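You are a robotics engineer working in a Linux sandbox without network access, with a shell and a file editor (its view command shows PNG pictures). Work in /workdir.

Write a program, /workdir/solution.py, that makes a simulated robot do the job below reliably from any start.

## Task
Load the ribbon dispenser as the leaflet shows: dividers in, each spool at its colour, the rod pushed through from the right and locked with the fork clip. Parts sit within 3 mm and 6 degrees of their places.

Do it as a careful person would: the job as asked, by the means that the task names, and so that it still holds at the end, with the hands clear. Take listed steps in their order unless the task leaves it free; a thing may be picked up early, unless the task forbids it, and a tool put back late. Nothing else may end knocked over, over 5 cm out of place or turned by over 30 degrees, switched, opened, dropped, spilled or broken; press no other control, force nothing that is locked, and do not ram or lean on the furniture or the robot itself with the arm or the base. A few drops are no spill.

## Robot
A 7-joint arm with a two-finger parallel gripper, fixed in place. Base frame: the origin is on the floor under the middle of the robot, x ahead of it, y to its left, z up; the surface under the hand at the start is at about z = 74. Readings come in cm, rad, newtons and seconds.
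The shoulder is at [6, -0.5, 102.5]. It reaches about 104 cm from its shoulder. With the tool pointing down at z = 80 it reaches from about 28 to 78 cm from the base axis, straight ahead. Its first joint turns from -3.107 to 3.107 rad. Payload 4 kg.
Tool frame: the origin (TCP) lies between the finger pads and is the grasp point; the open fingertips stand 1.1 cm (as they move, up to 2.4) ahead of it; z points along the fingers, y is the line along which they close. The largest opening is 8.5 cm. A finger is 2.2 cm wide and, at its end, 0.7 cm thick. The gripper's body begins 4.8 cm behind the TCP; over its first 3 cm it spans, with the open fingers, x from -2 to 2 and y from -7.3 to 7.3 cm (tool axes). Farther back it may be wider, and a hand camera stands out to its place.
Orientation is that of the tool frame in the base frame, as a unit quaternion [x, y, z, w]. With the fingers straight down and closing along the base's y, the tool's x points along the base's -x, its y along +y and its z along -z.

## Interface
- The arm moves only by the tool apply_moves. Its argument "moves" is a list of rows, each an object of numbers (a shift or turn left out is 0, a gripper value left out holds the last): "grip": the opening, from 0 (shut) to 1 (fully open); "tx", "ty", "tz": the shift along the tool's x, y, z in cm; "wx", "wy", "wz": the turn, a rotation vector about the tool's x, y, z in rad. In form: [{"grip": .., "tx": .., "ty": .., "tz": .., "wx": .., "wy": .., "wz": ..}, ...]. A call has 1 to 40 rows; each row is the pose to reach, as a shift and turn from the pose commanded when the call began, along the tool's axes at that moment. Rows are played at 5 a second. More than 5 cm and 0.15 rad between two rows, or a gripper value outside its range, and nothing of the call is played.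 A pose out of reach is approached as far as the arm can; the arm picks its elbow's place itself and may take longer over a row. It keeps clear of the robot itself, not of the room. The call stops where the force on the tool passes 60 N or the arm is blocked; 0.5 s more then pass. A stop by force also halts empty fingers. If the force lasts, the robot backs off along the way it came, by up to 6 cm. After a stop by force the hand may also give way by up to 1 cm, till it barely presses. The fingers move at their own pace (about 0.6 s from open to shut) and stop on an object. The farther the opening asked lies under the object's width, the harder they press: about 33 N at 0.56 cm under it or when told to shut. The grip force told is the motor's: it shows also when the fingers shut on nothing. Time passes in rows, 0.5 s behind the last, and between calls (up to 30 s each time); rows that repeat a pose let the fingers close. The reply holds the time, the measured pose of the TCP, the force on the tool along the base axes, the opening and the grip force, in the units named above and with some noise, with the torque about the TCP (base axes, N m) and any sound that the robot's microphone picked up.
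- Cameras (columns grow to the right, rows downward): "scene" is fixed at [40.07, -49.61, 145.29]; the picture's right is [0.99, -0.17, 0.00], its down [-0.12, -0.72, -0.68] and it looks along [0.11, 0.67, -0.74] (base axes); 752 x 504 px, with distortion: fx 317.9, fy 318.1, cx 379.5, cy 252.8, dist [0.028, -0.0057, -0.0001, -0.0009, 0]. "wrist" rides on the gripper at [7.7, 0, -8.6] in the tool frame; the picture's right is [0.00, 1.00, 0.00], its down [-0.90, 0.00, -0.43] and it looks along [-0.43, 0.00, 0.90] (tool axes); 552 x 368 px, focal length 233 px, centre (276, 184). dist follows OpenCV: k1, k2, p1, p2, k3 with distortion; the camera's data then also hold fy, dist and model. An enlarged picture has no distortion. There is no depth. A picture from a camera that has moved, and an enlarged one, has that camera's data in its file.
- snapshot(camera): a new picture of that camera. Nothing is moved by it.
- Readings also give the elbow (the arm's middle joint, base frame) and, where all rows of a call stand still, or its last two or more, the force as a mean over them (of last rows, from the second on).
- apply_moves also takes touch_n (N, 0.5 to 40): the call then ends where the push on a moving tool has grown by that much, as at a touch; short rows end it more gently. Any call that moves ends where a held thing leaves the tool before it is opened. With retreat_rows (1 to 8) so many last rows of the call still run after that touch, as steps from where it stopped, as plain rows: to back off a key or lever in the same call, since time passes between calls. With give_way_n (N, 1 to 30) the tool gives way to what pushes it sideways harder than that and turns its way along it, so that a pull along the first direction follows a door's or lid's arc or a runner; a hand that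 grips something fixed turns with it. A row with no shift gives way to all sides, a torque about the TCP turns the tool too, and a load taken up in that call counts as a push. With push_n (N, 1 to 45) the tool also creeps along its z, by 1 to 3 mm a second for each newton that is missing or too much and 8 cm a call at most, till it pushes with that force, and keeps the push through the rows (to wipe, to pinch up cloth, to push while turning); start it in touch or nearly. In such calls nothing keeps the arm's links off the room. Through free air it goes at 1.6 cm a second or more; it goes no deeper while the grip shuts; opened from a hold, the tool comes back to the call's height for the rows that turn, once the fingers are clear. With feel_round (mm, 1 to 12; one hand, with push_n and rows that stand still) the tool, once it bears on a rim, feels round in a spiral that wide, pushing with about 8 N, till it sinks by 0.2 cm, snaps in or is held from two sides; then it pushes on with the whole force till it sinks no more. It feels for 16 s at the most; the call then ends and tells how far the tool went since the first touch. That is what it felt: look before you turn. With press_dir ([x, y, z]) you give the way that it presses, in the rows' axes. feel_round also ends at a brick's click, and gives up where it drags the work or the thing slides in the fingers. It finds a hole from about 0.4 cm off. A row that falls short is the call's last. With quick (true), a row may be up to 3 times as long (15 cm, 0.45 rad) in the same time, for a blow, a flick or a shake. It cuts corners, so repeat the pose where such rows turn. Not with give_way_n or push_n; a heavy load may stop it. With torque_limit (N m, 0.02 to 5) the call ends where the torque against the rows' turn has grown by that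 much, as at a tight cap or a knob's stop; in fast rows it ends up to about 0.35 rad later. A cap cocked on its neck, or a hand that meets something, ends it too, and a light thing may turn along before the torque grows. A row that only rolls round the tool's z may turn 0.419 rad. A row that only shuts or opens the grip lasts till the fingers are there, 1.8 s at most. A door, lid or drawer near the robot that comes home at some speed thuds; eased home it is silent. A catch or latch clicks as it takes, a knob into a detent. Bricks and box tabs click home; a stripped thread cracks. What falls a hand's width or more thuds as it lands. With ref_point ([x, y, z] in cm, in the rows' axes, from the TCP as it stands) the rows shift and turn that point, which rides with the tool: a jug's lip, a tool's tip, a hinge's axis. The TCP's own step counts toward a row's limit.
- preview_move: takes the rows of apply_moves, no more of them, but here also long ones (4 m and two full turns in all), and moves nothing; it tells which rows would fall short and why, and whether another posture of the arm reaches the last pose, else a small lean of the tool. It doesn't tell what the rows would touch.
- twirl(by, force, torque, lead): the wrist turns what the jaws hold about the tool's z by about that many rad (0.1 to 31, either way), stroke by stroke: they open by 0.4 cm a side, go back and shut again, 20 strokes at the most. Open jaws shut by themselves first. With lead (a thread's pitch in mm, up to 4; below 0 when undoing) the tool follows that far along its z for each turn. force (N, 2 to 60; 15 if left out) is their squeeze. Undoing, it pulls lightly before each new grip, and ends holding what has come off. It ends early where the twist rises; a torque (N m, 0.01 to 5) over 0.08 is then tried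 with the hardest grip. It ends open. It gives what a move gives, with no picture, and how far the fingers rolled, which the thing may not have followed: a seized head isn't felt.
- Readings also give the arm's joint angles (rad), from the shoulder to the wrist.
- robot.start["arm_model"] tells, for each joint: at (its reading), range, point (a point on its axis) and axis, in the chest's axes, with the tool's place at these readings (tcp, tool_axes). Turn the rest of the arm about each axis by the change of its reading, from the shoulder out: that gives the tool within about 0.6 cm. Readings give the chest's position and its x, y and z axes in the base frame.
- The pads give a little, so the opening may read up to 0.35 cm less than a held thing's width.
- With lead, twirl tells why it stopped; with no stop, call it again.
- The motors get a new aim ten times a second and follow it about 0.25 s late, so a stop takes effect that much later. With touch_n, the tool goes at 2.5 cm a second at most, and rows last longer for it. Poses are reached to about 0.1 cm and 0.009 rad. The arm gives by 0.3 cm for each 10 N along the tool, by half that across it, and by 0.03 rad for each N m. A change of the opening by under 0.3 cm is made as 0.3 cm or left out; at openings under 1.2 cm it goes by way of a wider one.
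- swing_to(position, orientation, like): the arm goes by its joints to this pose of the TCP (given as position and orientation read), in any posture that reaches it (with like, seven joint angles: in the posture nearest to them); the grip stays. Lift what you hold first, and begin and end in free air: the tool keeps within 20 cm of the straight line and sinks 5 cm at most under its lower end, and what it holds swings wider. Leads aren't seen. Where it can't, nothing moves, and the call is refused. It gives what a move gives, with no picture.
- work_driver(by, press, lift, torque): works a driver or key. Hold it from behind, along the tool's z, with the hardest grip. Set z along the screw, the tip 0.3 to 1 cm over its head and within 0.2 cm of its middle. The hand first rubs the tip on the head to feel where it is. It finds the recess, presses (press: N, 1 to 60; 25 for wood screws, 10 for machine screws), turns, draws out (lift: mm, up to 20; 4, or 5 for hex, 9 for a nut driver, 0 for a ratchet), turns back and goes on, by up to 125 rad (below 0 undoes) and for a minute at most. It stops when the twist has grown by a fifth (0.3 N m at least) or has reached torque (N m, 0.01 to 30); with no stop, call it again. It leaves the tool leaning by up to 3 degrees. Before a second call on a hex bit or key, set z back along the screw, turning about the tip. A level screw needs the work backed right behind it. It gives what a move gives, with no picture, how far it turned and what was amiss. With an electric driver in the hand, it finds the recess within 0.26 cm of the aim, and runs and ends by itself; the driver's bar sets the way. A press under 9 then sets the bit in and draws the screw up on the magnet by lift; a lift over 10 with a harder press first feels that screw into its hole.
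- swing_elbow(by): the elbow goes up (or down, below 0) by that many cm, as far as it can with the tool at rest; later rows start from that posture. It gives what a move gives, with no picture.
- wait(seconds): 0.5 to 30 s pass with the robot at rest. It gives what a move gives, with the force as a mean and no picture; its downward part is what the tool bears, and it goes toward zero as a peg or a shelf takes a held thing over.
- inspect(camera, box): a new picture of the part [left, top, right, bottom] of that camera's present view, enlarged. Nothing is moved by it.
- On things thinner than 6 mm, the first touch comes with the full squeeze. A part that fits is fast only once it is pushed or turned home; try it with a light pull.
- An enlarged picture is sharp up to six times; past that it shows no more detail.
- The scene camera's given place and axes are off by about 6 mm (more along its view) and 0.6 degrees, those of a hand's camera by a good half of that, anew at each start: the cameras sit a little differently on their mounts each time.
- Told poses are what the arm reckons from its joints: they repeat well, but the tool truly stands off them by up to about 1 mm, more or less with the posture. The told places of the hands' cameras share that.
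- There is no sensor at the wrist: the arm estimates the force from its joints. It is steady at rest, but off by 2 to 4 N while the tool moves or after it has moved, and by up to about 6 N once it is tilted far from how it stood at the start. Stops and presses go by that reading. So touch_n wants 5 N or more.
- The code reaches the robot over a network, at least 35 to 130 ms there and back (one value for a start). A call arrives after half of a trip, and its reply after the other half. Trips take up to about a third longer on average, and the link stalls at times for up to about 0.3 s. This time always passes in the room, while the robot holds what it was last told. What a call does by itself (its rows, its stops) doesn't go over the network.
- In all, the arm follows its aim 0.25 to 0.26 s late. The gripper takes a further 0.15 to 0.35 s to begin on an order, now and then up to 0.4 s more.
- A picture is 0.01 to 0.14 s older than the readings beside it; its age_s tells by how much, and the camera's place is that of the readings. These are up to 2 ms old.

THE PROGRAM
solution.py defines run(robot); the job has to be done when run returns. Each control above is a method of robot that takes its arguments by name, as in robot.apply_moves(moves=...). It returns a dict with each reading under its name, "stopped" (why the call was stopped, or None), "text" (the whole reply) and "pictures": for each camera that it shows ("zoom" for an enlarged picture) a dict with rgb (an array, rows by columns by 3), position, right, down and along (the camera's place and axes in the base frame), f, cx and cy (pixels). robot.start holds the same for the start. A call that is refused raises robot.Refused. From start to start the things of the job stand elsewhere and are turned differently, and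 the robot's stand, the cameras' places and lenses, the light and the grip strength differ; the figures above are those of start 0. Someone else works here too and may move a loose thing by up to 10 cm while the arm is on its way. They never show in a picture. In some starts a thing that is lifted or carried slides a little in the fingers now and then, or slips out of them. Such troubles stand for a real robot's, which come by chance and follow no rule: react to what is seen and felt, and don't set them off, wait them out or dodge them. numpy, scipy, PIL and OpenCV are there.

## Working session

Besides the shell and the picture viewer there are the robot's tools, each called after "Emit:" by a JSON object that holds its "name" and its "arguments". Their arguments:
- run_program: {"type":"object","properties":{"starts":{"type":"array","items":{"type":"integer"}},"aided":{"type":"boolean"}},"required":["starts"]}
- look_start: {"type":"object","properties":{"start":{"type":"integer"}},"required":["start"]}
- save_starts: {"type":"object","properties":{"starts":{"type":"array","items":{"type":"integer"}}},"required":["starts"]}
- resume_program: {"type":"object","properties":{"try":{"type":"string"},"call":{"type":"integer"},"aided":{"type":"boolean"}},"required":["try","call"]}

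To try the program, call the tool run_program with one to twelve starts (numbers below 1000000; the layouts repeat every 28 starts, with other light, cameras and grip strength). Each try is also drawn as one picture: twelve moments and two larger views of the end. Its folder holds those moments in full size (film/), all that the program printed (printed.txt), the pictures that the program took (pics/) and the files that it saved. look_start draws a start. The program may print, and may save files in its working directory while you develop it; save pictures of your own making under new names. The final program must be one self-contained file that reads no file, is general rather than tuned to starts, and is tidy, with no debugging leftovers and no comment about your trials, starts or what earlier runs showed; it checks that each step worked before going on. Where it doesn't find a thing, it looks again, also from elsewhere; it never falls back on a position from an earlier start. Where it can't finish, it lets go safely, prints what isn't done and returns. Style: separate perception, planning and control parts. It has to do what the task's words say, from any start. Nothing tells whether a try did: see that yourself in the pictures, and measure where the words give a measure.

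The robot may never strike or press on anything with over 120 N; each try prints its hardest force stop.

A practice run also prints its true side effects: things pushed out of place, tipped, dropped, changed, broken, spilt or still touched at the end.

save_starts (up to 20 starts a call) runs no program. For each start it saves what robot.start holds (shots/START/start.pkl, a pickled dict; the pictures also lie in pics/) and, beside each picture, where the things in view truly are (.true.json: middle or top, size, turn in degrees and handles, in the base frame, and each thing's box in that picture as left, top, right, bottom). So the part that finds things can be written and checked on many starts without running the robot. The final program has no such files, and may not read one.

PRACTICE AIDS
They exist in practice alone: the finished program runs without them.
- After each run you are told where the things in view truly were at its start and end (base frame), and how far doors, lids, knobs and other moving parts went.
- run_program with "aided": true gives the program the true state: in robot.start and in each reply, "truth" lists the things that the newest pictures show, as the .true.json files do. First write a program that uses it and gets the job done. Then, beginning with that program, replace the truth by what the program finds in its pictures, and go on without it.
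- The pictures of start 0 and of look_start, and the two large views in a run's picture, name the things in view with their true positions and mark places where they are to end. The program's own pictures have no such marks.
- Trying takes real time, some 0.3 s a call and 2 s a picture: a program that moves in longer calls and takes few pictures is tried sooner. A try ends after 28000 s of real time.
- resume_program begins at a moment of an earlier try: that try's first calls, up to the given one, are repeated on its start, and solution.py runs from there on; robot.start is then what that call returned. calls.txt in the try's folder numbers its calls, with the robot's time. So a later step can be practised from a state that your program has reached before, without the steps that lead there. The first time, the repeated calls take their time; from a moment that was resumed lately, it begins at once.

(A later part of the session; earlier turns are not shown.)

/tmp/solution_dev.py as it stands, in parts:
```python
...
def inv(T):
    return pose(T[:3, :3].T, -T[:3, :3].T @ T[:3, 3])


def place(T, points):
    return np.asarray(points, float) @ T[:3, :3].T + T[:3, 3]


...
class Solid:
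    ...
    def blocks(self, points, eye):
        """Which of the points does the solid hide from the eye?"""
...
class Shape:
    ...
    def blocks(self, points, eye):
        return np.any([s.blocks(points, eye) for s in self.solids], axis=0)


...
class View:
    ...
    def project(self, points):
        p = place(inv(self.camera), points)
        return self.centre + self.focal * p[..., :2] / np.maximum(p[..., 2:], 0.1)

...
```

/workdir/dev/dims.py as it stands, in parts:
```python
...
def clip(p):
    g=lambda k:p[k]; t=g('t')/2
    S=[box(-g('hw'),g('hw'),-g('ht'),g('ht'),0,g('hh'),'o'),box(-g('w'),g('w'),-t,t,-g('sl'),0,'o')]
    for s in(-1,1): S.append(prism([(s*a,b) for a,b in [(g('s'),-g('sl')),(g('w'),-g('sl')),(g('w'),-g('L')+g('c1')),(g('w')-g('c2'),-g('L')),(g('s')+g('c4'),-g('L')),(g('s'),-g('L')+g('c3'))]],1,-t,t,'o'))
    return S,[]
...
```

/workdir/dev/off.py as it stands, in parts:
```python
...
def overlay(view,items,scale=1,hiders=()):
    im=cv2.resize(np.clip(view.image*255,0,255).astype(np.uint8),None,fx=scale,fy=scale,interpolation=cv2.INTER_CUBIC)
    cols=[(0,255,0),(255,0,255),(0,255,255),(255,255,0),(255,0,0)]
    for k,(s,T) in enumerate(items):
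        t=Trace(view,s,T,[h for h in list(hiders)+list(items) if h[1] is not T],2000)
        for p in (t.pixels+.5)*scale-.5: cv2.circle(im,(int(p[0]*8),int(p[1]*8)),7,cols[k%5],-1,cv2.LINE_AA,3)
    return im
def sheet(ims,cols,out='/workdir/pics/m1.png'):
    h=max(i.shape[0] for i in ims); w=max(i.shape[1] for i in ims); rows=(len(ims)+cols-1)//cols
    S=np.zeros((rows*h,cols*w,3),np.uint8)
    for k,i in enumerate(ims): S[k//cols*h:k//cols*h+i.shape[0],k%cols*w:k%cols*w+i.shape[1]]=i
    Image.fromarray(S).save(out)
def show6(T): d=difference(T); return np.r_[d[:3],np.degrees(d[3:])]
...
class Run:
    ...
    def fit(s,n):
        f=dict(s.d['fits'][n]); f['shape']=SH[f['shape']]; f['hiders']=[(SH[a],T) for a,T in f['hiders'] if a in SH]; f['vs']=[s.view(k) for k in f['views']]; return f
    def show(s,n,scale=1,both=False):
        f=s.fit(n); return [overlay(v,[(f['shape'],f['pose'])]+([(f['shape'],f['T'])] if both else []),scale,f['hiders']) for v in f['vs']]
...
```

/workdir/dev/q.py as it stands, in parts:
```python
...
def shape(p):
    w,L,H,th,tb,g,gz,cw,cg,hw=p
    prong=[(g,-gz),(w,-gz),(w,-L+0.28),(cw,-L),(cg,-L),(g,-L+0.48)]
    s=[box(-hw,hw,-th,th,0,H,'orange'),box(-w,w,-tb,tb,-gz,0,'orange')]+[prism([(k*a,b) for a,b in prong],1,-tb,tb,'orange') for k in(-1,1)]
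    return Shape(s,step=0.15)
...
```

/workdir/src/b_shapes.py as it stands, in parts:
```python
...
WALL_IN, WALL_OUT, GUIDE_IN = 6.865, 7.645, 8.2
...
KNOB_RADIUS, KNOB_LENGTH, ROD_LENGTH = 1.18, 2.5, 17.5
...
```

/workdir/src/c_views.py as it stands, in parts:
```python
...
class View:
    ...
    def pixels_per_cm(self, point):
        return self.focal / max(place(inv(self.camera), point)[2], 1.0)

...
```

```bash
cd /workdir && cat dev/off.py | head -80; ls runs/018_start27 | head; cat runs/018_start27/calls.txt | sed -n 225,250p | cut -c1-200
```

```text
"""offline helpers"""
import glob,json,sys,time,pickle,os
sys.path.insert(0,'/workdir')
exec(''.join(open(f).read() for f in sorted(glob.glob('/workdir/src/*.py'))))
from PIL import Image
np.set_printoptions(precision=2,suppress=True,linewidth=160)
def load(png,width=8.5,gains=None,mount=CAMERA_MOUNT,tool=None):
    j=json.load(open(png[:-4]+'.json')); rgb=np.array(Image.open(png).convert('RGB'))
    cam=pose(Rotation.from_matrix(np.c_[j['right'],j['down'],j['along']]).as_matrix(),j['position'])
    if gains is None: gains=wood_gains(rgb)
    v=View((rgb*gains/255).astype(np.float32),j['f'],(j['cx']-.5,j['cy']-.5),cam@inv(CAMERA_MOUNT) if tool is None else tool,width,mount); v.gains=gains
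    return v
def overlay(view,items,scale=1,hiders=()):
    im=cv2.resize(np.clip(view.image*255,0,255).astype(np.uint8),None,fx=scale,fy=scale,interpolation=cv2.INTER_CUBIC)
    cols=[(0,255,0),(255,0,255),(0,255,255),(255,255,0),(255,0,0)]
    for k,(s,T) in enumerate(items):
        t=Trace(view,s,T,[h for h in list(hiders)+list(items) if h[1] is not T],2000)
        for p in (t.pixels+.5)*scale-.5: cv2.circle(im,(int(p[0]*8),int(p[1]*8)),7,cols[k%5],-1,cv2.LINE_AA,3)
    return im
def sheet(ims,cols,out='/workdir/pics/m1.png'):
    h=max(i.shape[0] for i in ims); w=max(i.shape[1] for i in ims); rows=(len(ims)+cols-1)//cols
    S=np.zeros((rows*h,cols*w,3),np.uint8)
    for k,i in enumerate(ims): S[k//cols*h:k//cols*h+i.shape[0],k%cols*w:k%cols*w+i.shape[1]]=i
    Image.fromarray(S).save(out)
def show6(T): d=difference(T); return np.r_[d[:3],np.degrees(d[3:])]
def tone_picture(v):
    pal=dict(wood=(120,90,40),white=(255,255,255),grey=(110,130,150),black=(0,0,0),red=(255,0,0),orange=(255,140,0),yellow=(255,255,0),green=(0,200,0),blue=(0,0,255),pink=(255,130,220))
    L=np.stack([v.tone(t)*(1.05 if t=='black' else 1) for t in pal]+[np.full(v.image.shape[:2],0.4)]); return np.array(list(pal.values())+[(0,255,255)],np.uint8)[L.argmax(0)]
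SH=dict(dispenser=DISPENSER,divider=DIVIDER,rod=ROD,clip=CLIP,rack=RACK,spool_rest=SPOOL_REST,rod_rest=ROD_REST,**SPOOLS)
class Run:
    def __init__(s,name):
        s.dir=glob.glob(f'/workdir/runs/{name}*')[0]; s.d=pickle.load(open(s.dir+'/dev.pkl','rb'))
        s.files=[f for f in sorted(glob.glob(s.dir+'/pics/*.png'),key=lambda f:int(os.path.basename(f).split('_')[0])) if not os.path.basename(f).startswith('000_')]
        s.files=s.files[-len(s.d['views']):] if len(s.files)>len(s.d['views']) else s.files
    def view(s,k,mount=None):
        m=s.d['views'][k]; return load(s.files[k],m['width'],m['gains'],m['mount'] if mount is None else mount,m['tool'])
    def fit(s,n):
        f=dict(s.d['fits'][n]); f['shape']=SH[f['shape']]; f['hiders']=[(SH[a],T) for a,T in f['hiders'] if a in SH]; f['vs']=[s.view(k) for k in f['views']]; return f
    def show(s,n,scale=1,both=False):
        f=s.fit(n); return [overlay(v,[(f['shape'],f['pose'])]+([(f['shape'],f['T'])] if both else []),scale,f['hiders']) for v in f['vs']]
    def refit(s,n,slack=None):
        f=s.fit(n); return fit_shape(f['shape'],f['T'],f['vs'],f['slack'] if slack is None else slack,f['hiders'],f['frame'])
def scene_of(S):
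    sc=Scene()
    for t,p in zip(sc.fixtures+[sc.leaflet]+sc.parts,S['poses']): t.pose=p
    if S['leaf'] is not None: sc.leaflet.shape=Shape([Solid(S['leaf'][:4],S['leaf'][4:],'print')],step=2.0)
    sc.bay_colours=S['colours']; sc.bare_spots=S['bare'].astype(float)
    if S['in_hand'] is not None: sc.in_hand=sc.parts[S['in_hand']]
    return sc
def state(R,call): return [s for s in R.d['states'] if s['call']==call][-1]
calls.txt
dev.pkl
film
film.png
log.txt
pics
printed.txt
solution.py
225 320.4 s apply_moves
226 322.4 s apply_moves
227 322.4 s inspect
228 324.6 s apply_moves
229 327.6 s apply_moves
230 327.7 s inspect
231 327.8 s inspect
232 329.1 s apply_moves
233 330.5 s apply_moves
234 331.8 s apply_moves
235 333.0 s apply_moves
236 334.5 s apply_moves
237 335.8 s apply_moves
238 336.9 s apply_moves
239 338.5 s apply_moves
240 339.8 s apply_moves
241 341.0 s apply_moves
242 342.4 s apply_moves
243 343.6 s apply_moves
244 345.1 s apply_moves
245 346.3 s apply_moves
246 347.8 s apply_moves
247 350.9 s apply_moves
248 350.9 s inspect
249 351.0 s inspect
250 352.4 s apply_moves
```

```bash
cd /workdir && cat src/d_fit.py; grep -n "SLACK\|END_ON\|NEAR_BY\|ON_TABLE\|ASKEW" src/[a-g]*.py
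```

```text
# --------------------------------------------------------------------------
# Perception, part 2: fitting a shape's edges to pictures
# --------------------------------------------------------------------------

class Trace:
    """The visible edges of a placed shape in one view, and the steps of shade across them."""

    def __init__(self, view, shape, T, hiders, most=500):
        self.view = view
        towards = place(inv(T), view.eye) - shape.point
        first, second = (np.sum(n * towards, 1) > 0 for n in (shape.n1, shape.n2))
        outline = (first != second) & shape.convex
        drawn = np.where(shape.sharp, first | second | (~shape.convex & (shape.tone != "line")), outline)
        index = np.flatnonzero(drawn & view.shows(view.project(place(T, shape.point))))
        index = index[np.random.default_rng(0).permutation(len(index))[:2 * most]]
        lifted = place(T, shape.point[index] + 0.04 * shape.away[index])
        index = index[view.unhidden(lifted, [(shape, T), *hiders])][:most]
        self.points, self.outline, self.tone = place(T, shape.point[index]), outline[index], shape.tone[index]
        self.pixels = view.project(self.points)
        along, away = (view.project(place(T, shape.point[index] + 0.01 * d[index])) - self.pixels
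                       for d in (shape.along, shape.away))
        self.normal = unit(along)[:, ::-1] * (1, -1)
        self.normal[np.sum(self.normal * away, 1) < 0] *= -1

    def __len__(self):
        return len(self.points)

    def slopes(self, frame):
        """Pixels that each edge moves for a small shift and turn of the shape in this frame."""
        R = self.view.camera[:3, :3]
        p = (self.points - self.view.eye) @ R
        pull = np.c_[self.normal, -np.sum(self.normal * p[:, :2], 1) / p[:, 2]]
        pull = (pull * self.view.focal / p[:, 2:]) @ R.T @ frame[:3, :3]
        return np.c_[pull, np.cross(place(inv(frame), self.points), pull)]

    def steps(self, reach, count):
        """Offsets and strengths of the clearest steps within reach pixels of each edge."""
        offsets = np.arange(-reach - 3, reach + 4)
        line = self.pixels[:, None] + offsets[:, None] * self.normal[:, None]
        aside = self.normal[:, None, ::-1] * (1, -1)
        shades = sum(self.view.sample(self.view.shades, line + k * aside) for k in (-2, 0, 2)) / 3
        rise = np.linalg.norm(shades[:, 2:] - shades[:, :-2], axis=2)[:, 1:-1]
        before, middle, after = rise[:, :-2], rise[:, 1:-1], rise[:, 2:]
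        peak = (middle > before) & (middle >= after) & self.view.shows(line[:, 3:-3], 1)
        where = offsets[3:-3] + (after - before) / np.maximum(4 * middle - 2 * (before + after), 1e-6) * peak
        strength = peak * middle ** 2 / (middle ** 2 + 0.05 ** 2)
        for tone in set(self.tone[self.outline]) - set(VAGUE_TONES):
            rows = self.outline & (self.tone == tone)
            likeness = self.view.sample(self.view.tone(tone), line[rows])
            strength[rows] *= (0.4 + 0.6 * likeness[:, :-6]) * (1 - 0.25 * likeness[:, 6:])
        best = np.argsort(-strength, axis=1)[:, :count]
        return np.take_along_axis(where, best, 1), np.take_along_axis(strength, best, 1)


def search_steps(slopes, where, strength, reach):
    """The motion, within -1 to 1 on each axis, that lays most edges on steps."""
    rng = np.random.default_rng(0)
    grid, rows = np.arange(-reach, reach + 0.5, 0.5), np.arange(len(slopes))
    size = np.sqrt(np.mean(slopes ** 2, axis=0))
    trials = rng.uniform(-1, 1, (2500, len(size))) * rng.uniform(0.3, 1, (2500, 1)) ** 0.5
    for blur in np.geomspace(max(reach / 8, 1.5), 1.0, 5):
        table = np.max(strength[..., None] * np.exp(-0.5 * ((grid - where[..., None]) / blur) ** 2), axis=1)
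        columns = np.clip(np.round((trials @ slopes.T + reach) * 2), 0, len(grid) - 1).astype(int)
        score = table[rows, columns].mean(1) * (1 - 0.04 * np.sum(trials ** 2, 1))
        leaders = trials[np.argsort(-score)[:40]]
        scatter = np.minimum(0.8 * blur / np.maximum(size, 1e-6), 0.25)
        trials = np.clip(np.repeat(leaders, 25, 0) + rng.normal(size=(1000, len(size))) * scatter, -1, 1)
        trials[::25] = leaders
    return leaders[0] * (size > 0)


def settle_steps(slopes, where, strength, so_far):
    """A robust least squares motion onto the nearest steps, held back by what was known."""
    motion, rows = np.zeros(slopes.shape[1]), np.arange(len(slopes))
    for blur in (2.0, 1.5, 1.2, 1.0, 0.8, 0.8):
        pull = strength * np.exp(-0.5 * ((where - (slopes @ motion)[:, None]) / blur) ** 2)
        best = pull.argmax(1)
        weighted = slopes * pull[rows, best, None] / 4
        motion = np.linalg.solve(weighted.T @ slopes + np.eye(len(motion)),
                                 weighted.T @ where[rows, best] - so_far)
    return motion


def leeway(x, y, z, about_x, about_y, about_z):
    """How far a pose may be off along (cm) and about (degrees) the axes of a frame."""
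    return np.r_[x, y, z, np.radians([about_x, about_y, about_z])]


@dataclass
class Fit:
    pose: np.ndarray
    edges: float = 0.0
    tones: float = 0.0
    seen: float = 0.0

    @property
    def quality(self):
        return self.edges * self.tones


def judge(shape, T, views, hiders=()):
    """How well do the outline and the tones of a placed shape agree with the views?"""
    hits, likeness, areas, whole = [], [], [], 1e-6
    for view in views:
        trace = Trace(view, shape, T, hiders)
        if trace.outline.any():
            where, strength = trace.steps(4, 3)
            blur = max(1.2, 0.04 * view.pixels_per_cm(T[:3, 3]))
            hits += list(np.max(strength * np.exp(-0.5 * (where / blur) ** 2), axis=1)[trace.outline])
        eye = place(inv(T), view.eye)
        area = np.sum(unit(eye - shape.skin) * shape.skin_normal, 1)
        lifted = shape.skin + 0.03 * shape.skin_normal
        front = (area > 0) & ~np.isin(shape.skin_tone, VAGUE_TONES)
        front[front] = ~shape.blocks(lifted[front], eye)
        whole += area[front].sum()
        front[front] = view.unhidden(place(T, lifted[front]), hiders)
        for tone in set(shape.skin_tone[front]):
            rows = front & (shape.skin_tone == tone)
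            likeness += list(view.sample(view.tone(tone), view.project(place(T, shape.skin[rows]))[None])[0])
            areas += list(area[rows])
    if len(hits) < 8 or len(areas) < 3:
        return Fit(T)
    return Fit(T, float(np.mean(hits)), float(np.average(likeness, weights=areas)), sum(areas) / whole)


def fit_shape(shape, T, views, slack, hiders=(), frame=None):
    """Move a placed shape onto its edges in the views, within a slack about its middle or a frame."""
    frame = T @ shift(*shape.middle) if frame is None else frame
    local, so_far = inv(frame) @ T, np.zeros(6)
    for share in (1.0, 0.3, 0, 0):
        traces = [t for t in (Trace(v, shape, frame @ local, hiders, 250 if share else 500)
                              for v in views) if len(t)]
        if sum(map(len, traces)) < 12:
            return Fit(T)
        slopes = np.vstack([t.slopes(frame) for t in traces]) * slack
        reach = int(np.clip(share * np.percentile(np.linalg.norm(slopes, axis=1), 90) + 3, 5, 70))
        where, strength = map(np.vstack, zip(*(t.steps(reach, 7) for t in traces)))
        if share:
            motion = share * search_steps(share * slopes, where, strength, reach)
        else:
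            motion = settle_steps(slopes, where, strength, so_far)
        frame, so_far = frame @ nudge(motion * slack), so_far + motion
    return judge(shape, frame @ local, views, hiders)


def calibrate_mount(mount, dispenser, views, hiders, pad_views):
    """The camera's true place on the hand, from the dispenser seen from several sides and the pads."""
    slack = np.r_[leeway(0.3, 0.3, 0.3, 0.5, 0.5, 0.5), leeway(0.5, 0.5, 0.1, 0.15, 0.15, 2)]
    so_far = np.zeros(12)
    for reach in (20, 6, 5, 5):
        parts = []
        for view in views + pad_views:
            view.camera = view.tool @ mount
            pads = view in pad_views
            shape, T = (pads_shape(view.width), view.tool) if pads else (DISPENSER, dispenser)
            trace = Trace(view, shape, T, () if pads else hiders)
            if len(trace):
                slopes = np.c_[-trace.slopes(view.camera), trace.slopes(dispenser) * (not pads)] * slack
                parts.append((slopes, *trace.steps(reach, 7)))
        slopes, where, strength = map(np.vstack, zip(*parts))
        if reach > 10:
            motion = search_steps(slopes, where, strength, reach)
        else:
            motion = settle_steps(slopes, where, strength, so_far)
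        so_far += motion
        mount, dispenser = mount @ nudge((motion * slack)[:6]), dispenser @ nudge((motion * slack)[6:])
    return mount, dispenser
src/e_find.py:7:ON_TABLE = leeway(0.8, 0.8, 0.05, 0, 0, 5)
src/e_find.py:8:NEAR_BY = leeway(0.5, 0.5, 0.1, 0, 0, 2)
src/e_find.py:9:END_ON = leeway(0.4, 0.1, 0.3, 0, 0, 1.5)  # for the dispenser seen along its length
src/e_find.py:11:SLACK_IN_HAND = {"divider": leeway(0.15, 0.08, 0.15, 1.5, 1, 1.5), "spool": leeway(0.6, 0.08, 0.8, 0, 10, 3),
src/e_find.py:13:ASKEW = leeway(0.4, 0.1, 0.4, 10, 10, 8)
src/e_find.py:14:SLACK_IN_SEAT = {"divider": leeway(0.1, 0.15, 0.5, 6, 3, 2), "spool": leeway(0.1, 0.15, 0.5, 5, 0, 3),
src/e_find.py:144:    fits = [fit_shape(shape, T, views, ON_TABLE, placed) for T in distinct(shape, guesses, 4, 1.5)]
```

```bash
cd /workdir && cat > /tmp/t.py <<'E'
exec(open('/workdir/dev/off.py').read())
R=Run('018_start27')
ims=R.show(138)+R.show(137)
R2=Run('018_start18')
ims+=R2.show(209)[:1]+R2.show(208)[1:]
sheet(ims,2)
print([i.shape for i in ims])
E
python3 /tmp/t.py; sed -n 1,20p src/e_find.py
```

```text
[(368, 552, 3), (368, 552, 3), (368, 552, 3), (368, 552, 3), (368, 552, 3), (368, 552, 3)]


# --------------------------------------------------------------------------
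# Perception, part 3: finding things
# --------------------------------------------------------------------------

ON_TABLE = leeway(0.8, 0.8, 0.05, 0, 0, 5)
NEAR_BY = leeway(0.5, 0.5, 0.1, 0, 0, 2)
END_ON = leeway(0.4, 0.1, 0.3, 0, 0, 1.5)  # for the dispenser seen along its length
FREE = leeway(0.7, 0.7, 0.7, 12, 12, 12)
SLACK_IN_HAND = {"divider": leeway(0.15, 0.08, 0.15, 1.5, 1, 1.5), "spool": leeway(0.6, 0.08, 0.8, 0, 10, 3),
                 "rod": leeway(0.5, 0.08, 0.6, 0.7, 7, 1.5), "clip": leeway(0.6, 0.08, 0.6, 2, 10, 2)}
ASKEW = leeway(0.4, 0.1, 0.4, 10, 10, 8)
SLACK_IN_SEAT = {"divider": leeway(0.1, 0.15, 0.5, 6, 3, 2), "spool": leeway(0.1, 0.15, 0.5, 5, 0, 3),
                 "rod": leeway(0.04, 0.6, 0.04, 0.2, 0, 0.2), "clip": leeway(0.06, 0.06, 0.8, 1, 1, 1)}
LEAST_EDGES = 0.33  # the share of its outline that a fixture has to show
LEAST_EDGES_AND_TONES = {"divider": (0.35, 0.6), "spool": (0.4, 0.3), "rod": (0.33, 0.5), "clip": (0.38, 0.1)}
FINEST_SCALE = 36  # pixels per cm
```

View /workdir/pics/m1.png

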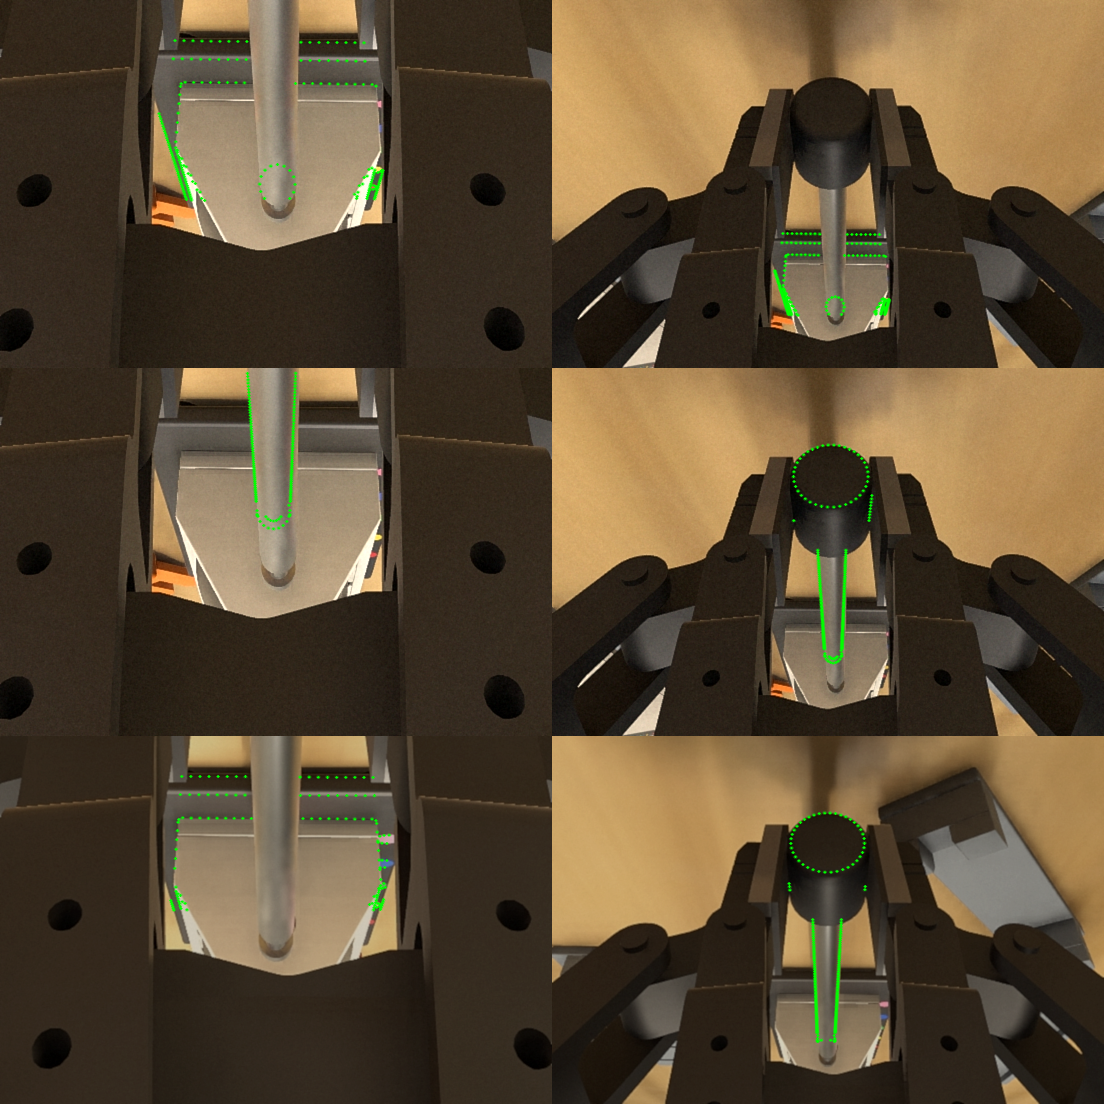

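```bash
cd /workdir && cat > /tmp/t.py <<'E'
exec(open('/workdir/dev/off.py').read())
R=Run('018_start27')
f=R.fit(138); g=R.fit(137)
v=f['vs'][0]
print('tool',show6(v.tool),'eye',v.eye,'ppc',v.pixels_per_cm(place(f['pose'],(0,-WALL_OUT,4))))
print('disp before',show6(f['T']),'after',show6(f['pose']))
print('rod in disp',show6(inv(f['pose'])@g['pose']), place(inv(f['pose'])@g['pose'],(0,ROD_LENGTH,0)))
v.unhidden=lambda pts,h: np.array([not any(s.blocks(place(inv(T),p[None]),place(inv(T),v.eye))[0] for s,T in h) for p in pts])
a=overlay(v,[(f['shape'],f['T']),(f['shape'],f['pose']),(g['shape'],g['pose'])],3)
b=overlay(v,[],3)
sheet([a[:800,420:1220],b[:800,420:1220]],2)
E
python3 /tmp/t.py; cat src/c_views.py | sed -n 1,140p
```

```text
tool [  61.9   -23.69   79.84 -108.8   120.71   19.51] eye [ 60.62 -33.73  85.3 ] ppc 31.1367648606651
disp before [64.89  4.94 74.    0.02  0.02 -6.21] after [64.89  4.94 73.86  0.02  0.02 -5.91]
rod in disp [  0.02 -26.55   4.12  -2.03  -0.81  -0.3 ] [ 0.11 -9.06  3.51]


# --------------------------------------------------------------------------
# Perception, part 1: pictures of the hand's camera and the tones in them
# --------------------------------------------------------------------------

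CAMERA_MOUNT = pose(np.array([[0, 1, 0], [-0.9023, 0, -0.4311], [-0.4311, 0, 0.9023]]).T,
                    (7.7, 0, -8.6))
WOOD_RGB = np.array([190, 150, 95]) / 255
# tone: (hue from, hue to, saturation from, saturation to), under a light that shows WOOD_RGB
CHROMA = {"red": (-9, 10, 0.5, 2), "orange": (11, 38, 0.48, 2), "yellow": (41, 66, 0.54, 2),
          "green": (85, 165, 0.3, 2), "blue": (195, 250, 0.4, 2), "pink": (-50, -3, 0.2, 0.6),
          "wood": (22, 52, 0.31, 0.68)}
VAGUE_TONES = ("mixed", "metal")


def ramp(x, zero, one):
    return np.clip((x - zero) / (one - zero), 0, 1)


def wood_gains(rgb):
    """Channel gains that give the table, which fills most of the picture, its usual colour."""
    pixels = cv2.blur(rgb[:220], (5, 5)).reshape(-1, 3) / 255
    red, green, blue = pixels.T
    woody = (red > 0.25) & (blue < 0.85 * red) & (blue > 0.2 * red) & (green > 1.08 * blue)
    if woody.mean() < 0.1:
        return np.ones(3)
    unclipped = woody & (red <= max(0.93, np.percentile(red[woody], 10)))
    gains = np.median(WOOD_RGB / WOOD_RGB[1] * green[unclipped, None] / pixels[unclipped], axis=0)
    return gains * WOOD_RGB[1] / np.median(green[woody])


def edge_directions(image, faint):
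    """Two layers that tell the direction of the edge at each pixel, whichever side is brighter."""
    gx, gy = (np.atleast_3d(cv2.Sobel(image, cv2.CV_32F, k, 1 - k, scale=1 / 8)) for k in (1, 0))
    xx, yy, xy = (gx * gx).sum(2), (gy * gy).sum(2), (gx * gy).sum(2)
    return np.dstack([xx - yy, 2 * xy]) / (xx + yy + faint ** 2)[..., None]


class View:
    """One picture, with the places of the camera and of the hand when it was taken."""

    def __init__(self, image, focal, centre, tool, width, mount):
        self.image, self.focal, self.centre = image, focal, np.asarray(centre, float)
        self.tool, self.width, self.camera = tool, width, tool @ mount
        self.size = np.array(image.shape[1::-1])
        self._tones = {}

    @property
    def eye(self):
        return self.camera[:3, 3]

    @property
    def hand(self):
        return fingers_shape(self.width), self.tool

    def project(self, points):
        p = place(inv(self.camera), points)
        return self.centre + self.focal * p[..., :2] / np.maximum(p[..., 2:], 0.1)

    def shows(self, pixels, border=3):
        return np.all((pixels > border) & (pixels < self.size - 1 - border), axis=-1)

    def at_height(self, pixel, z):
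        """The point at height z that is seen in this pixel."""
        ray = self.camera[:3, :3] @ np.r_[(pixel - self.centre) / self.focal, 1]
        return self.eye + ray * (z - self.eye[2]) / min(ray[2], -0.05)

    def pixels_per_cm(self, point):
        return self.focal / max(place(inv(self.camera), point)[2], 1.0)

    def reduced(self, factor):
        if factor > 0.9:
            return self
        image = cv2.resize(self.image, None, fx=factor, fy=factor, interpolation=cv2.INTER_AREA)
        return View(image, self.focal * factor, (self.centre + 0.5) * factor - 0.5,
                    self.tool, self.width, inv(self.tool) @ self.camera)

    @cached_property
    def shades(self):
        """The picture on a scale on which edges count alike in light and in shade."""
        return np.sqrt(cv2.GaussianBlur(self.image, (0, 0), 0.7) + 0.02)

    @cached_property
    def hsv(self):
        return cv2.split(cv2.cvtColor(cv2.GaussianBlur(self.image, (0, 0), 0.7), cv2.COLOR_RGB2HSV))

    @cached_property
    def grain(self):
        return edge_directions(self.shades, 0.025)

    def tone(self, name):
        """How much each pixel looks like this tone, from 0 to 1."""
        if name not in self._tones:
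            self._tones[name] = self._likeness(name).astype(np.float32)
        return self._tones[name]

    def _likeness(self, name):
        hue, saturation, value = self.hsv
        if name in CHROMA:
            first, last, least, most = CHROMA[name]
            off = np.abs((hue - (first + last) / 2 + 180) % 360 - 180) - (last - first) / 2
            like = (ramp(off, 2.5, -2.5) * ramp(saturation, least - 0.05, least + 0.05)
                    * ramp(saturation, most + 0.05, most - 0.05) * ramp(value, 0.1, 0.2))
            if name == "orange":  # redder and richer than wood, which itself grows so in the shade
                warmth = (saturation - 0.5) / 0.1 + (35 - hue) / 4
                return like * ramp(warmth - 3 * ramp(value, 0.72, 0.5), 0.9, 1.7)
            return like * (1 - self.tone("orange")) if name == "wood" else like
        plain = ramp(saturation * ramp(value, 0.05, 0.3), 0.42, 0.3)
        if name == "black":
            return plain * ramp(value, 0.52, 0.34)
        if name in ("grey", "dark"):
            return ramp(saturation, 0.32, 0.22) * ramp(value, 0.1, 0.2) * ramp(value, 0.95, 0.8)
        if name == "white":
            return ramp(saturation, 0.38, 0.28) * ramp(value, 0.45, 0.65)
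        return 1 - self.tone("wood")

    def paint(self, shape, T, canvas=None, origin=(0, 0), value=lambda solid: 1):
        """Draw a placed shape's solids, the far ones first."""
        canvas = np.zeros(self.image.shape[:2], np.uint8) if canvas is None else canvas
        eye = place(inv(T), self.eye)
        for solid in sorted(shape.solids, key=lambda s: -abs(s.middle[2] - eye[2])):
            pixels = np.clip(self.project(place(T, solid.corners)) - origin, -2000, 2000)
            hull = cv2.convexHull(np.round(pixels * 8).astype(np.int32))
            cv2.fillConvexPoly(canvas, hull, value(solid), shift=3)
        return canvas

    def sample(self, layer, pixels):
        pixels = pixels.astype(np.float32)
        return cv2.remap(layer, pixels[..., 0], pixels[..., 1], cv2.INTER_LINEAR,
                         borderMode=cv2.BORDER_REPLICATE)

    def unhidden(self, points, hiders):
        """Which of the points lie in the picture, clear of the hand and the placed shapes?"""
        seen = self.shows(self.project(points))
        for shape, T in [self.hand, *hiders]:
            if seen.any():
                back = inv(T)
                seen[seen] = ~shape.blocks(place(back, points[seen]), place(back, self.eye))
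        return seen
```

View /workdir/pics/m1.png

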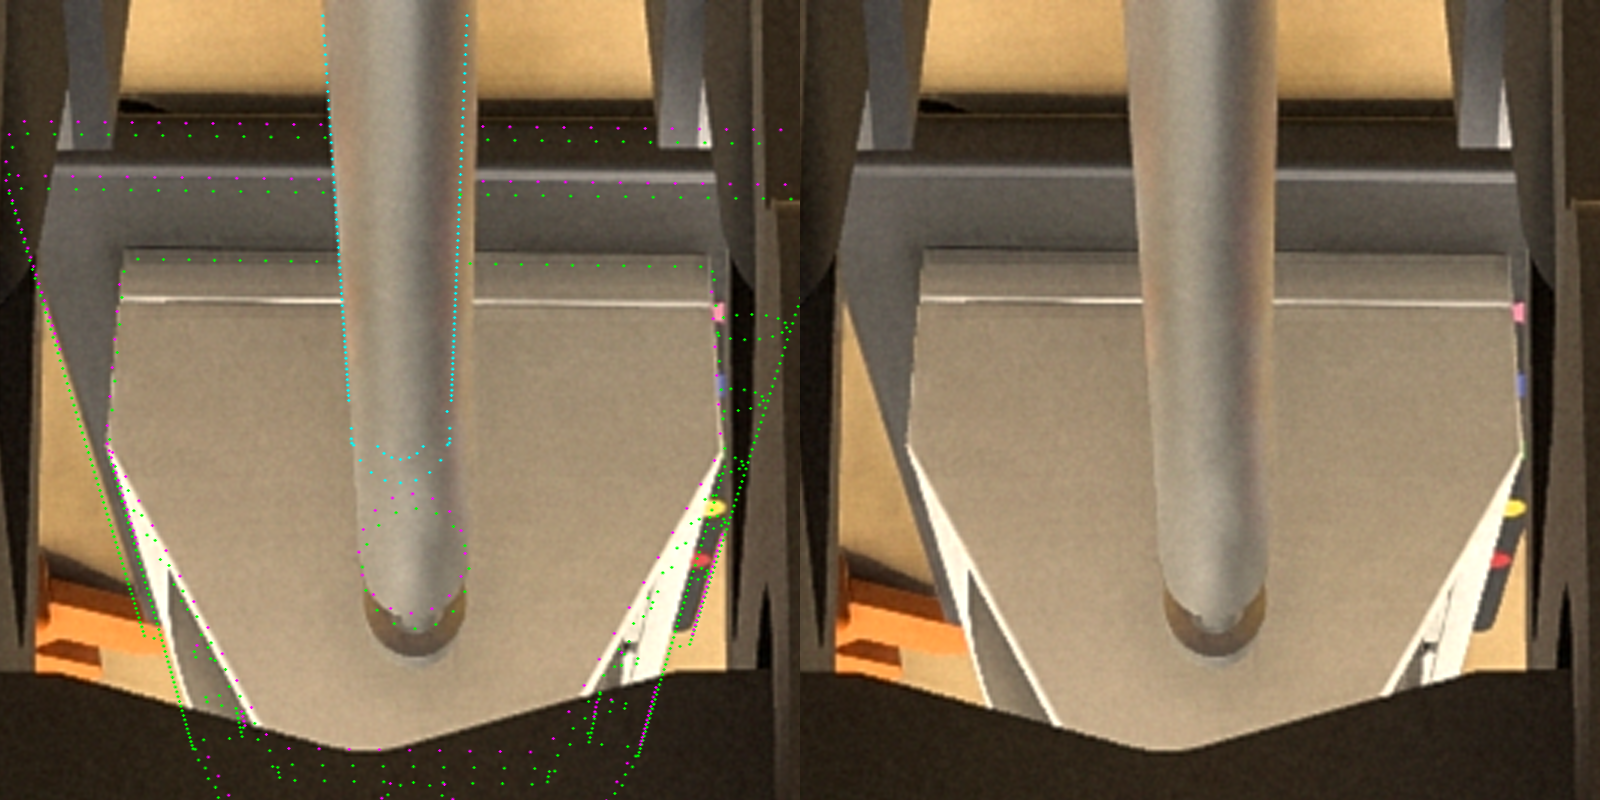

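```bash
cd /workdir && cat > /tmp/t.py <<'E'
exec(open('/workdir/dev/off.py').read())
ims=[]
for name in ('016_start5','016_start20','016_start26','018_start33','018_start12'):
    R=Run(name)
    L=open(R.dir+'/log.txt').read().split('\n')
    i=[k for k,l in enumerate(L) if l.startswith('put') and 'rod' in l][-1]
    print(name,*L[i:i+8],sep='\n')
    n=int(re.search(r'fit#(\d+)',L[i+1]).group(1))
    g=R.fit(n); f=R.fit(n+1); v=f['vs'][0]
    print('rod in disp',show6(inv(f['pose'])@g['pose']), place(inv(f['pose'])@g['pose'],(0,ROD_LENGTH,0)))
    v.unhidden=lambda pts,h,v=v: np.array([not any(s.blocks(place(inv(T),p[None]),place(inv(T),v.eye))[0] for s,T in h) for p in pts])
    a=overlay(v,[(f['shape'],f['pose']),(g['shape'],g['pose'])],2)
    c=v.project(place(f['pose'],(0,-WALL_OUT,3)))*2
    x,y=int(np.clip(c[0]-260,0,a.shape[1]-520)),int(np.clip(c[1]-260,0,a.shape[0]-480))
    ims.append(a[y:y+480,x:x+520])
sheet(ims,3)
E
python3 /tmp/t.py
```

```text
016_start5
put @204 t286 rod
   fit#137 measure_held rod [71, 72] d [0.10 0.00 -0.17 | -0.0 -0.6 0.1] e0.75 t0.97 s0.50
   fit#138 measure_fixture dispenser [71, 72] d [-0.02 -0.50 -0.04 | -0.0 -0.0 0.1] e0.56 t0.49 s0.34
let_go @211 t304 lean 27 left [-0.00 0.40 0.12 | -0.1 0.2 0.1]
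   fit#139 measure_fixture dispenser [73] d [0.03 0.48 0.08 | 0.0 0.0 -0.1] e0.75 t0.60 s0.44
   fit#140 measure rod [73] d [0.02 -0.12 -0.01 | 0.0 0.0 0.1] e0.58 t0.99 s1.00
pick @215 t308 clip w2.9 o4.0 c3.0 tool [68.65 15.58 76.76 lean 12 final False
   fit#141 measure clip [74] d [-0.01 -0.08 0.09 | 0.4 0.1 6.9] e0.83 t1.00 s1.00
rod in disp [  0.14 -26.22   4.05   1.51 -21.06   0.  ] [ 0.06 -8.72  4.5 ]
016_start20
put @440 t614 rod
   fit#233 measure_held rod [106, 107] d [0.08 0.01 -0.15 | 0.0 0.3 -0.1] e0.81 t0.96 s0.50
   fit#234 measure_fixture dispenser [106, 107] d [0.04 -0.03 -0.22 | 0.0 0.0 -0.4] e0.62 t0.63 s0.54
let_go @447 t632 lean 27 left [0.07 -0.17 0.16 | -0.4 -0.2 0.0]
   fit#235 measure_fixture dispenser [108] d [0.01 -0.00 0.13 | 0.0 0.0 0.1] e0.48 t0.56 s0.50
   fit#236 measure rod [108] d [-0.04 0.23 -0.01 | 0.0 -0.0 -0.2] e0.52 t0.95 s1.00
pick @451 t637 clip w2.9 o4.0 c3.0 tool [73.23 5.30 77.10  lean 8 final False
   fit#237 measure clip [109] d [0.03 -0.17 0.10 | -3.8 -0.5 -0.9] e0.64 t0.99 s1.00
rod in disp [  0.19 -26.71   4.33  -0.6  -20.76   0.13] [ 0.19 -9.21  4.15]
016_start26
put @237 t332 rod
   fit#200 measure_held rod [85, 86] d [0.03 0.01 -0.04 | 0.0 0.1 0.0] e0.74 t0.98 s0.50
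   fit#201 measure_fixture dispenser [85, 86] d [-0.06 -0.07 -0.07 | 0.0 0.0 -0.1] e0.77 t0.69 s0.48
let_go @244 t348 lean 18 left [0.07 -0.00 -0.01 | -0.4 -0.3 -0.3]
   fit#202 measure_fixture dispenser [87] d [0.00 0.06 0.10 | 0.0 0.0 -0.1] e0.70 t0.57 s0.48
   fit#203 measure rod [87] d [-0.02 -0.12 -0.01 | 0.1 0.0 -0.1] e0.52 t0.98 s1.00
pick @248 t353 clip w2.9 o4.4 c0.3 tool [69.88 23.30 76.55 lean 53 final True
   fit#204 measure clip [88] d [0.07 -0.12 -0.10 | -2.5 0.6 -3.9] e0.68 t1.00 s0.96
rod in disp [  0.08 -26.66   4.09   0.32  -0.13  -0.26] [ 0.16 -9.16  4.19]
018_start33
put @491 t677 rod
   fit#537 measure_held rod [197, 198] d [0.13 0.00 -0.20 | 0.0 -0.6 0.1] e0.61 t0.95 s0.50
   fit#538 measure_fixture dispenser [197, 198] d [-0.26 -0.00 -0.22 | 0.0 0.0 0.1] e0.53 t0.61 s0.29
   glide @498 touch off [ 0.14 -0.63  0.22] F [2.0, -1.9, 1.2] 
let_go @498 t696 lean 26 left [0.01 0.07 0.15 | -0.8 -0.2 -0.3]
   fit#539 measure_fixture dispenser [199, 200] d [0.21 -0.06 0.15 | 0.0 0.0 -0.2] e0.71 t0.84 s0.51
   fit#540 measure rod [199, 200] d [-0.05 -0.09 -0.01 | 0.0 0.0 -0.1] e0.60 t0.82 s0.81
pick @504 t704 clip
rod in disp [  0.36 -26.71   4.37   1.18 -21.18   0.11] [ 0.26 -9.21  4.71]
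018_start12
put @227 t334 rod
   fit#137 measure_held rod [81, 82] d [0.03 0.02 -0.21 | 0.0 5.1 0.4] e0.73 t0.96 s0.50
   fit#138 measure_fixture dispenser [81, 82] d [0.01 -0.01 -0.16 | -0.0 -0.0 0.7] e0.55 t0.59 s0.38
   glide @234 touch off [0.05 0.69 0.03] F [-1.3, 2.7, -0.9] 
let_go @234 t357 lean 23 left [-0.10 0.05 0.04 | 0.0 -0.4 -0.1]
   fit#139 measure_fixture dispenser [83, 84] d [-0.00 0.14 0.16 | -0.0 -0.0 -0.5] e0.72 t0.87 s0.49
   fit#140 measure rod [83, 84] d [0.00 -0.05 -0.02 | 0.0 -0.0 0.0] e0.57 t0.90 s0.81
pick @240 t366 clip
rod in disp [ -0.29 -26.72   4.08  -4.5    1.12  -0.92] [-0.02 -9.28  2.7 ]
```

View /workdir/pics/m1.png

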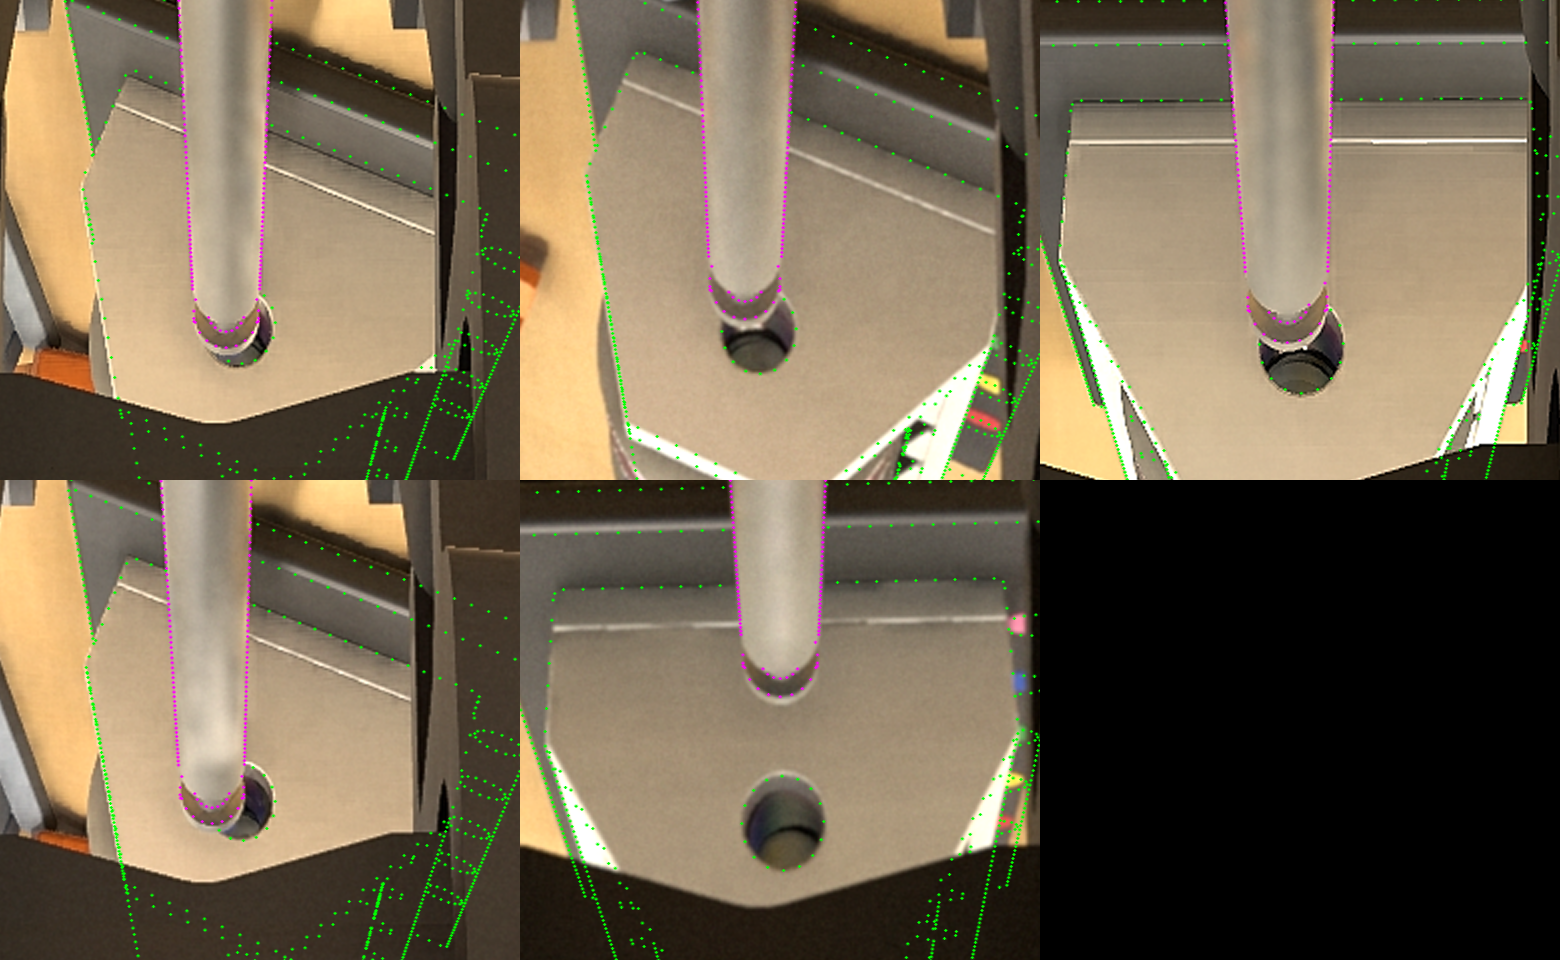

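```bash
cd /workdir && grep -B5 SETBACK runs/018_start33/log.txt | cut -c1-150 | grep -v "find_\|look_over"; echo; grep -B4 SETBACK runs/018_start27/log.txt | cut -c1-150 | grep -v "find_\|look_over" | tail -24; cat mk.py | head -30
```

```text
pick @28 t48 divider
   fit#71 measure divider [14, 15] d [-0.14 0.03 0.04 | 0.1 0.7 -0.3] e0.52 t0.99 s0.88
   plan w0.4 o1.7 c0.0 tool [73.17 -2.47 79.43 lean 1 final True cpu 0.0
   fit#73 measure divider [14, 15, 16] d [0.01 0.08 0.23 | -0.0 -0.0 0.1] e0.44 t0.99 s0.89
SETBACK @34 the divider is not where it should be
--
   glide @117 touch off [ 0.02 -0.01  1.94] F [-0.2, -0.5, 1.9] 
   glide @118 touch off [ 0.03 -0.01  1.92] F [-0.4, -0.2, 0.2] 
let_go @118 t158 lean 1 left [-0.02 0.04 1.08 | 0.2 -0.2 -0.2]
   fit#168 measure_fixture dispenser [49] d [-0.04 -0.06 0.02 | 0.0 0.0 -0.0] e0.73 t0.59 s0.68
   fit#169 measure divider [49] d [-0.02 -0.01 0.63 | 0.9 -6.6 -1.9] e0.35 t0.98 s1.00
SETBACK @122 the divider is not in its seat
--
   fit#236 measure divider [68] d [-0.06 -0.07 0.15 | -0.2 0.1 0.0] e0.65 t0.97 s0.98
pick @167 t224 divider
   fit#237 measure divider [69, 70] d [-0.02 0.04 0.11 | -0.0 0.4 0.4] e0.67 t0.96 s0.88
   plan w0.4 o1.7 c0.0 tool [72.99 2.05 79.69  lean 0 final True cpu 0.0
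   fit#238 measure divider [69, 70, 71] d [-0.00 -0.00 0.00 | 0.0 -0.0 -0.1] e0.53 t0.96 s0.90
SETBACK @174 the divider is not where it should be
--
pick @200 t263 divider
   fit#298 measure divider [84, 85] d [-0.08 0.02 -0.07 | -0.0 -0.3 -0.0] e0.58 t0.94 s0.85
   plan w0.4 o1.7 c0.0 tool [72.97 2.01 79.43  lean 1 final True cpu 0.0
   fit#300 measure divider [84, 85, 86] d [-0.02 0.02 0.14 | -0.0 -0.0 -0.5] e0.46 t0.94 s0.87
SETBACK @207 the divider is not where it should be
--
   fit#396 measure green [133] d [0.11 -0.01 0.00 | 0.9 0.0 -0.2] e0.83 t0.97 s0.86
pick @339 t463 blue spool
   fit#397 measure blue [134, 135] d [0.04 0.04 0.10 | 0.8 -0.0 -0.2] e0.74 t0.82 s1.00
   plan w4.9 o6.8 c0.0 tool [46.39 15.07 78.39 lean 0 final True cpu 0.3
   fit#398 measure blue [134, 135, 136] d [0.00 -0.00 0.01 | 0.0 0.0 0.0] e0.62 t0.85 s1.00
SETBACK @346 the blue spool is not where it should be
--
   fit#448 measure blue [155] d [0.09 -0.02 0.02 | 0.6 -0.0 -0.3] e0.81 t0.89 s0.89
pick @393 t541 pink spool
   fit#449 measure pink [156, 157] d [-0.13 0.02 -0.01 | 0.1 0.0 0.2] e0.62 t0.94 s1.00
   plan w4.9 o6.8 c0.0 tool [47.84 9.89 78.34  lean 0 final True cpu 0.3
   fit#450 measure pink [156, 157, 158] d [0.01 0.00 0.00 | 0.0 -0.0 -0.1] e0.54 t0.90 s1.00
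SETBACK @400 the pink spool is not where it should be
--
   fit#496 measure pink [177] d [0.23 0.15 0.04 | 0.5 0.0 0.5] e0.70 t0.94 s0.85
pick @447 t617 rod
   fit#497 measure rod [178, 179] d [-0.07 0.13 0.12 | -0.1 -0.0 -0.1] e0.76 t0.83 s1.00
   plan w2.4 o4.0 c0.0 tool [52.95 -24.65 77.9 lean 17 final True cpu 0.1
   fit#498 measure rod [178, 179, 180] d [-0.01 0.01 0.01 | 0.0 0.0 0.0] e0.62 t0.86 s1.00
SETBACK @454 the rod is not where it should be
--
   fit#540 measure rod [199, 200] d [-0.05 -0.09 -0.01 | 0.0 0.0 -0.1] e0.60 t0.82 s0.81
pick @504 t704 clip
   fit#541 measure clip [201, 202] d [-0.09 -0.24 -0.02 | 0.3 -0.1 -0.4] e0.61 t0.98 s1.00
   plan w2.9 o3.6 c0.9 tool [67.23 11.18 76.96 lean 36 final True cpu 0.8
   fit#543 measure clip [201, 202, 203] d [0.02 0.02 -0.25 | 0.0 0.0 0.2] e0.48 t0.96 s0.97
SETBACK @511 the clip is not where it should be
--
pick @537 t749 clip
   fit#576 measure clip [216, 217] d [-0.02 -0.15 0.08 | -2.6 0.3 6.0] e0.61 t0.98 s1.00
   plan w2.9 o4.4 c1.2 tool [67.15 10.88 77.03 lean 30 final True cpu 0.8
   fit#578 measure clip [216, 217, 218] d [0.08 0.16 -0.21 | -0.0 -0.0 0.3] e0.67 t0.98 s1.00
   glide @545 touch off [0.33 0.05 0.62] F [0.7, 0.9, 0.8] 
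SETBACK @547 the fingers missed the clip

   fit#218 measure rod [109, 110, 111] d [-0.08 0.01 -0.21 | -0.0 -0.0 0.0] e0.46 t0.96 s1.00
SETBACK @344 the rod is not where it should be
--
SETBACK @382 the rod was not found
--
SETBACK @419 the rod was not found
--
pick @480 t736 clip
   fit#444 measure clip [174, 175] d [0.01 -0.29 0.01 | 1.2 -1.9 0.9] e0.64 t0.99 s1.00
   plan w2.9 o3.6 c0.6 tool [73.37 13.10 76.77 lean 43 final False cpu 3.4
   fit#446 measure clip [174, 175, 176] d [0.03 -0.07 -0.17 | -0.0 -0.0 -0.1] e0.50 t0.98 s1.00
SETBACK @487 the clip is not where it should be
--
   fit#479 measure clip [189, 190] d [-0.01 -0.42 -0.10 | 0.7 -0.5 -0.5] e0.66 t0.99 s1.00
   plan w2.9 o3.6 c0.6 tool [73.43 13.04 76.75 lean 43 final False cpu 3.0
   fit#481 measure clip [189, 190, 191] d [0.01 -0.01 -0.05 | -0.0 0.0 -0.0] e0.63 t0.98 s1.00
   glide @521 touch off [0.24 0.24 1.15] F [0.1, 1.3, -0.2] 
SETBACK @521 the fingers met something over the clip
--
   fit#515 measure clip [204, 205] d [-0.02 -0.27 -0.05 | 2.1 -0.3 0.4] e0.71 t1.00 s1.00
   plan w2.9 o3.6 c2.1 tool [73.51 13.89 76.81 lean 14 final False cpu 2.7
   fit#517 measure clip [204, 205, 206] d [0.02 -0.08 -0.10 | 0.0 0.0 0.0] e0.70 t0.99 s1.00
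   glide @555 touch off [0.41 0.27 1.3 ] F [-0.9, 0.5, 0.4] 
SETBACK @555 the fingers met something over the clip
"""mk.py [final] | [extra files...] [resume=try:stateindex]"""
import sys,glob,pickle,numpy as np
s=''.join(open(f).read() for f in sorted(glob.glob('/workdir/src/*.py')))
a=sys.argv[1:]
if a!=['final']:
    s+=open('/workdir/dev/shim.py').read()
    for x in a:
        if x.startswith('resume='):
            t,c=x[7:].split(':'); S=[k for k in pickle.load(open(f'/workdir/runs/{t}/dev.pkl','rb'))['states'] if k['call']==int(c)][-1]
            def plain(v): return v.tolist() if isinstance(v,(np.ndarray,np.generic)) else [plain(u) for u in v] if isinstance(v,list) else {k:plain(u) for k,u in v.items()} if isinstance(v,dict) else v
            S['bare']=S['bare'].tobytes(); s+='\n_RESUME=%r\n'%pickle.dumps(plain(S),3).hex()
        else: s+='\n'+open(x).read()
open('/workdir/solution.py','w').write(s)
compile(s,'solution.py','exec')
```

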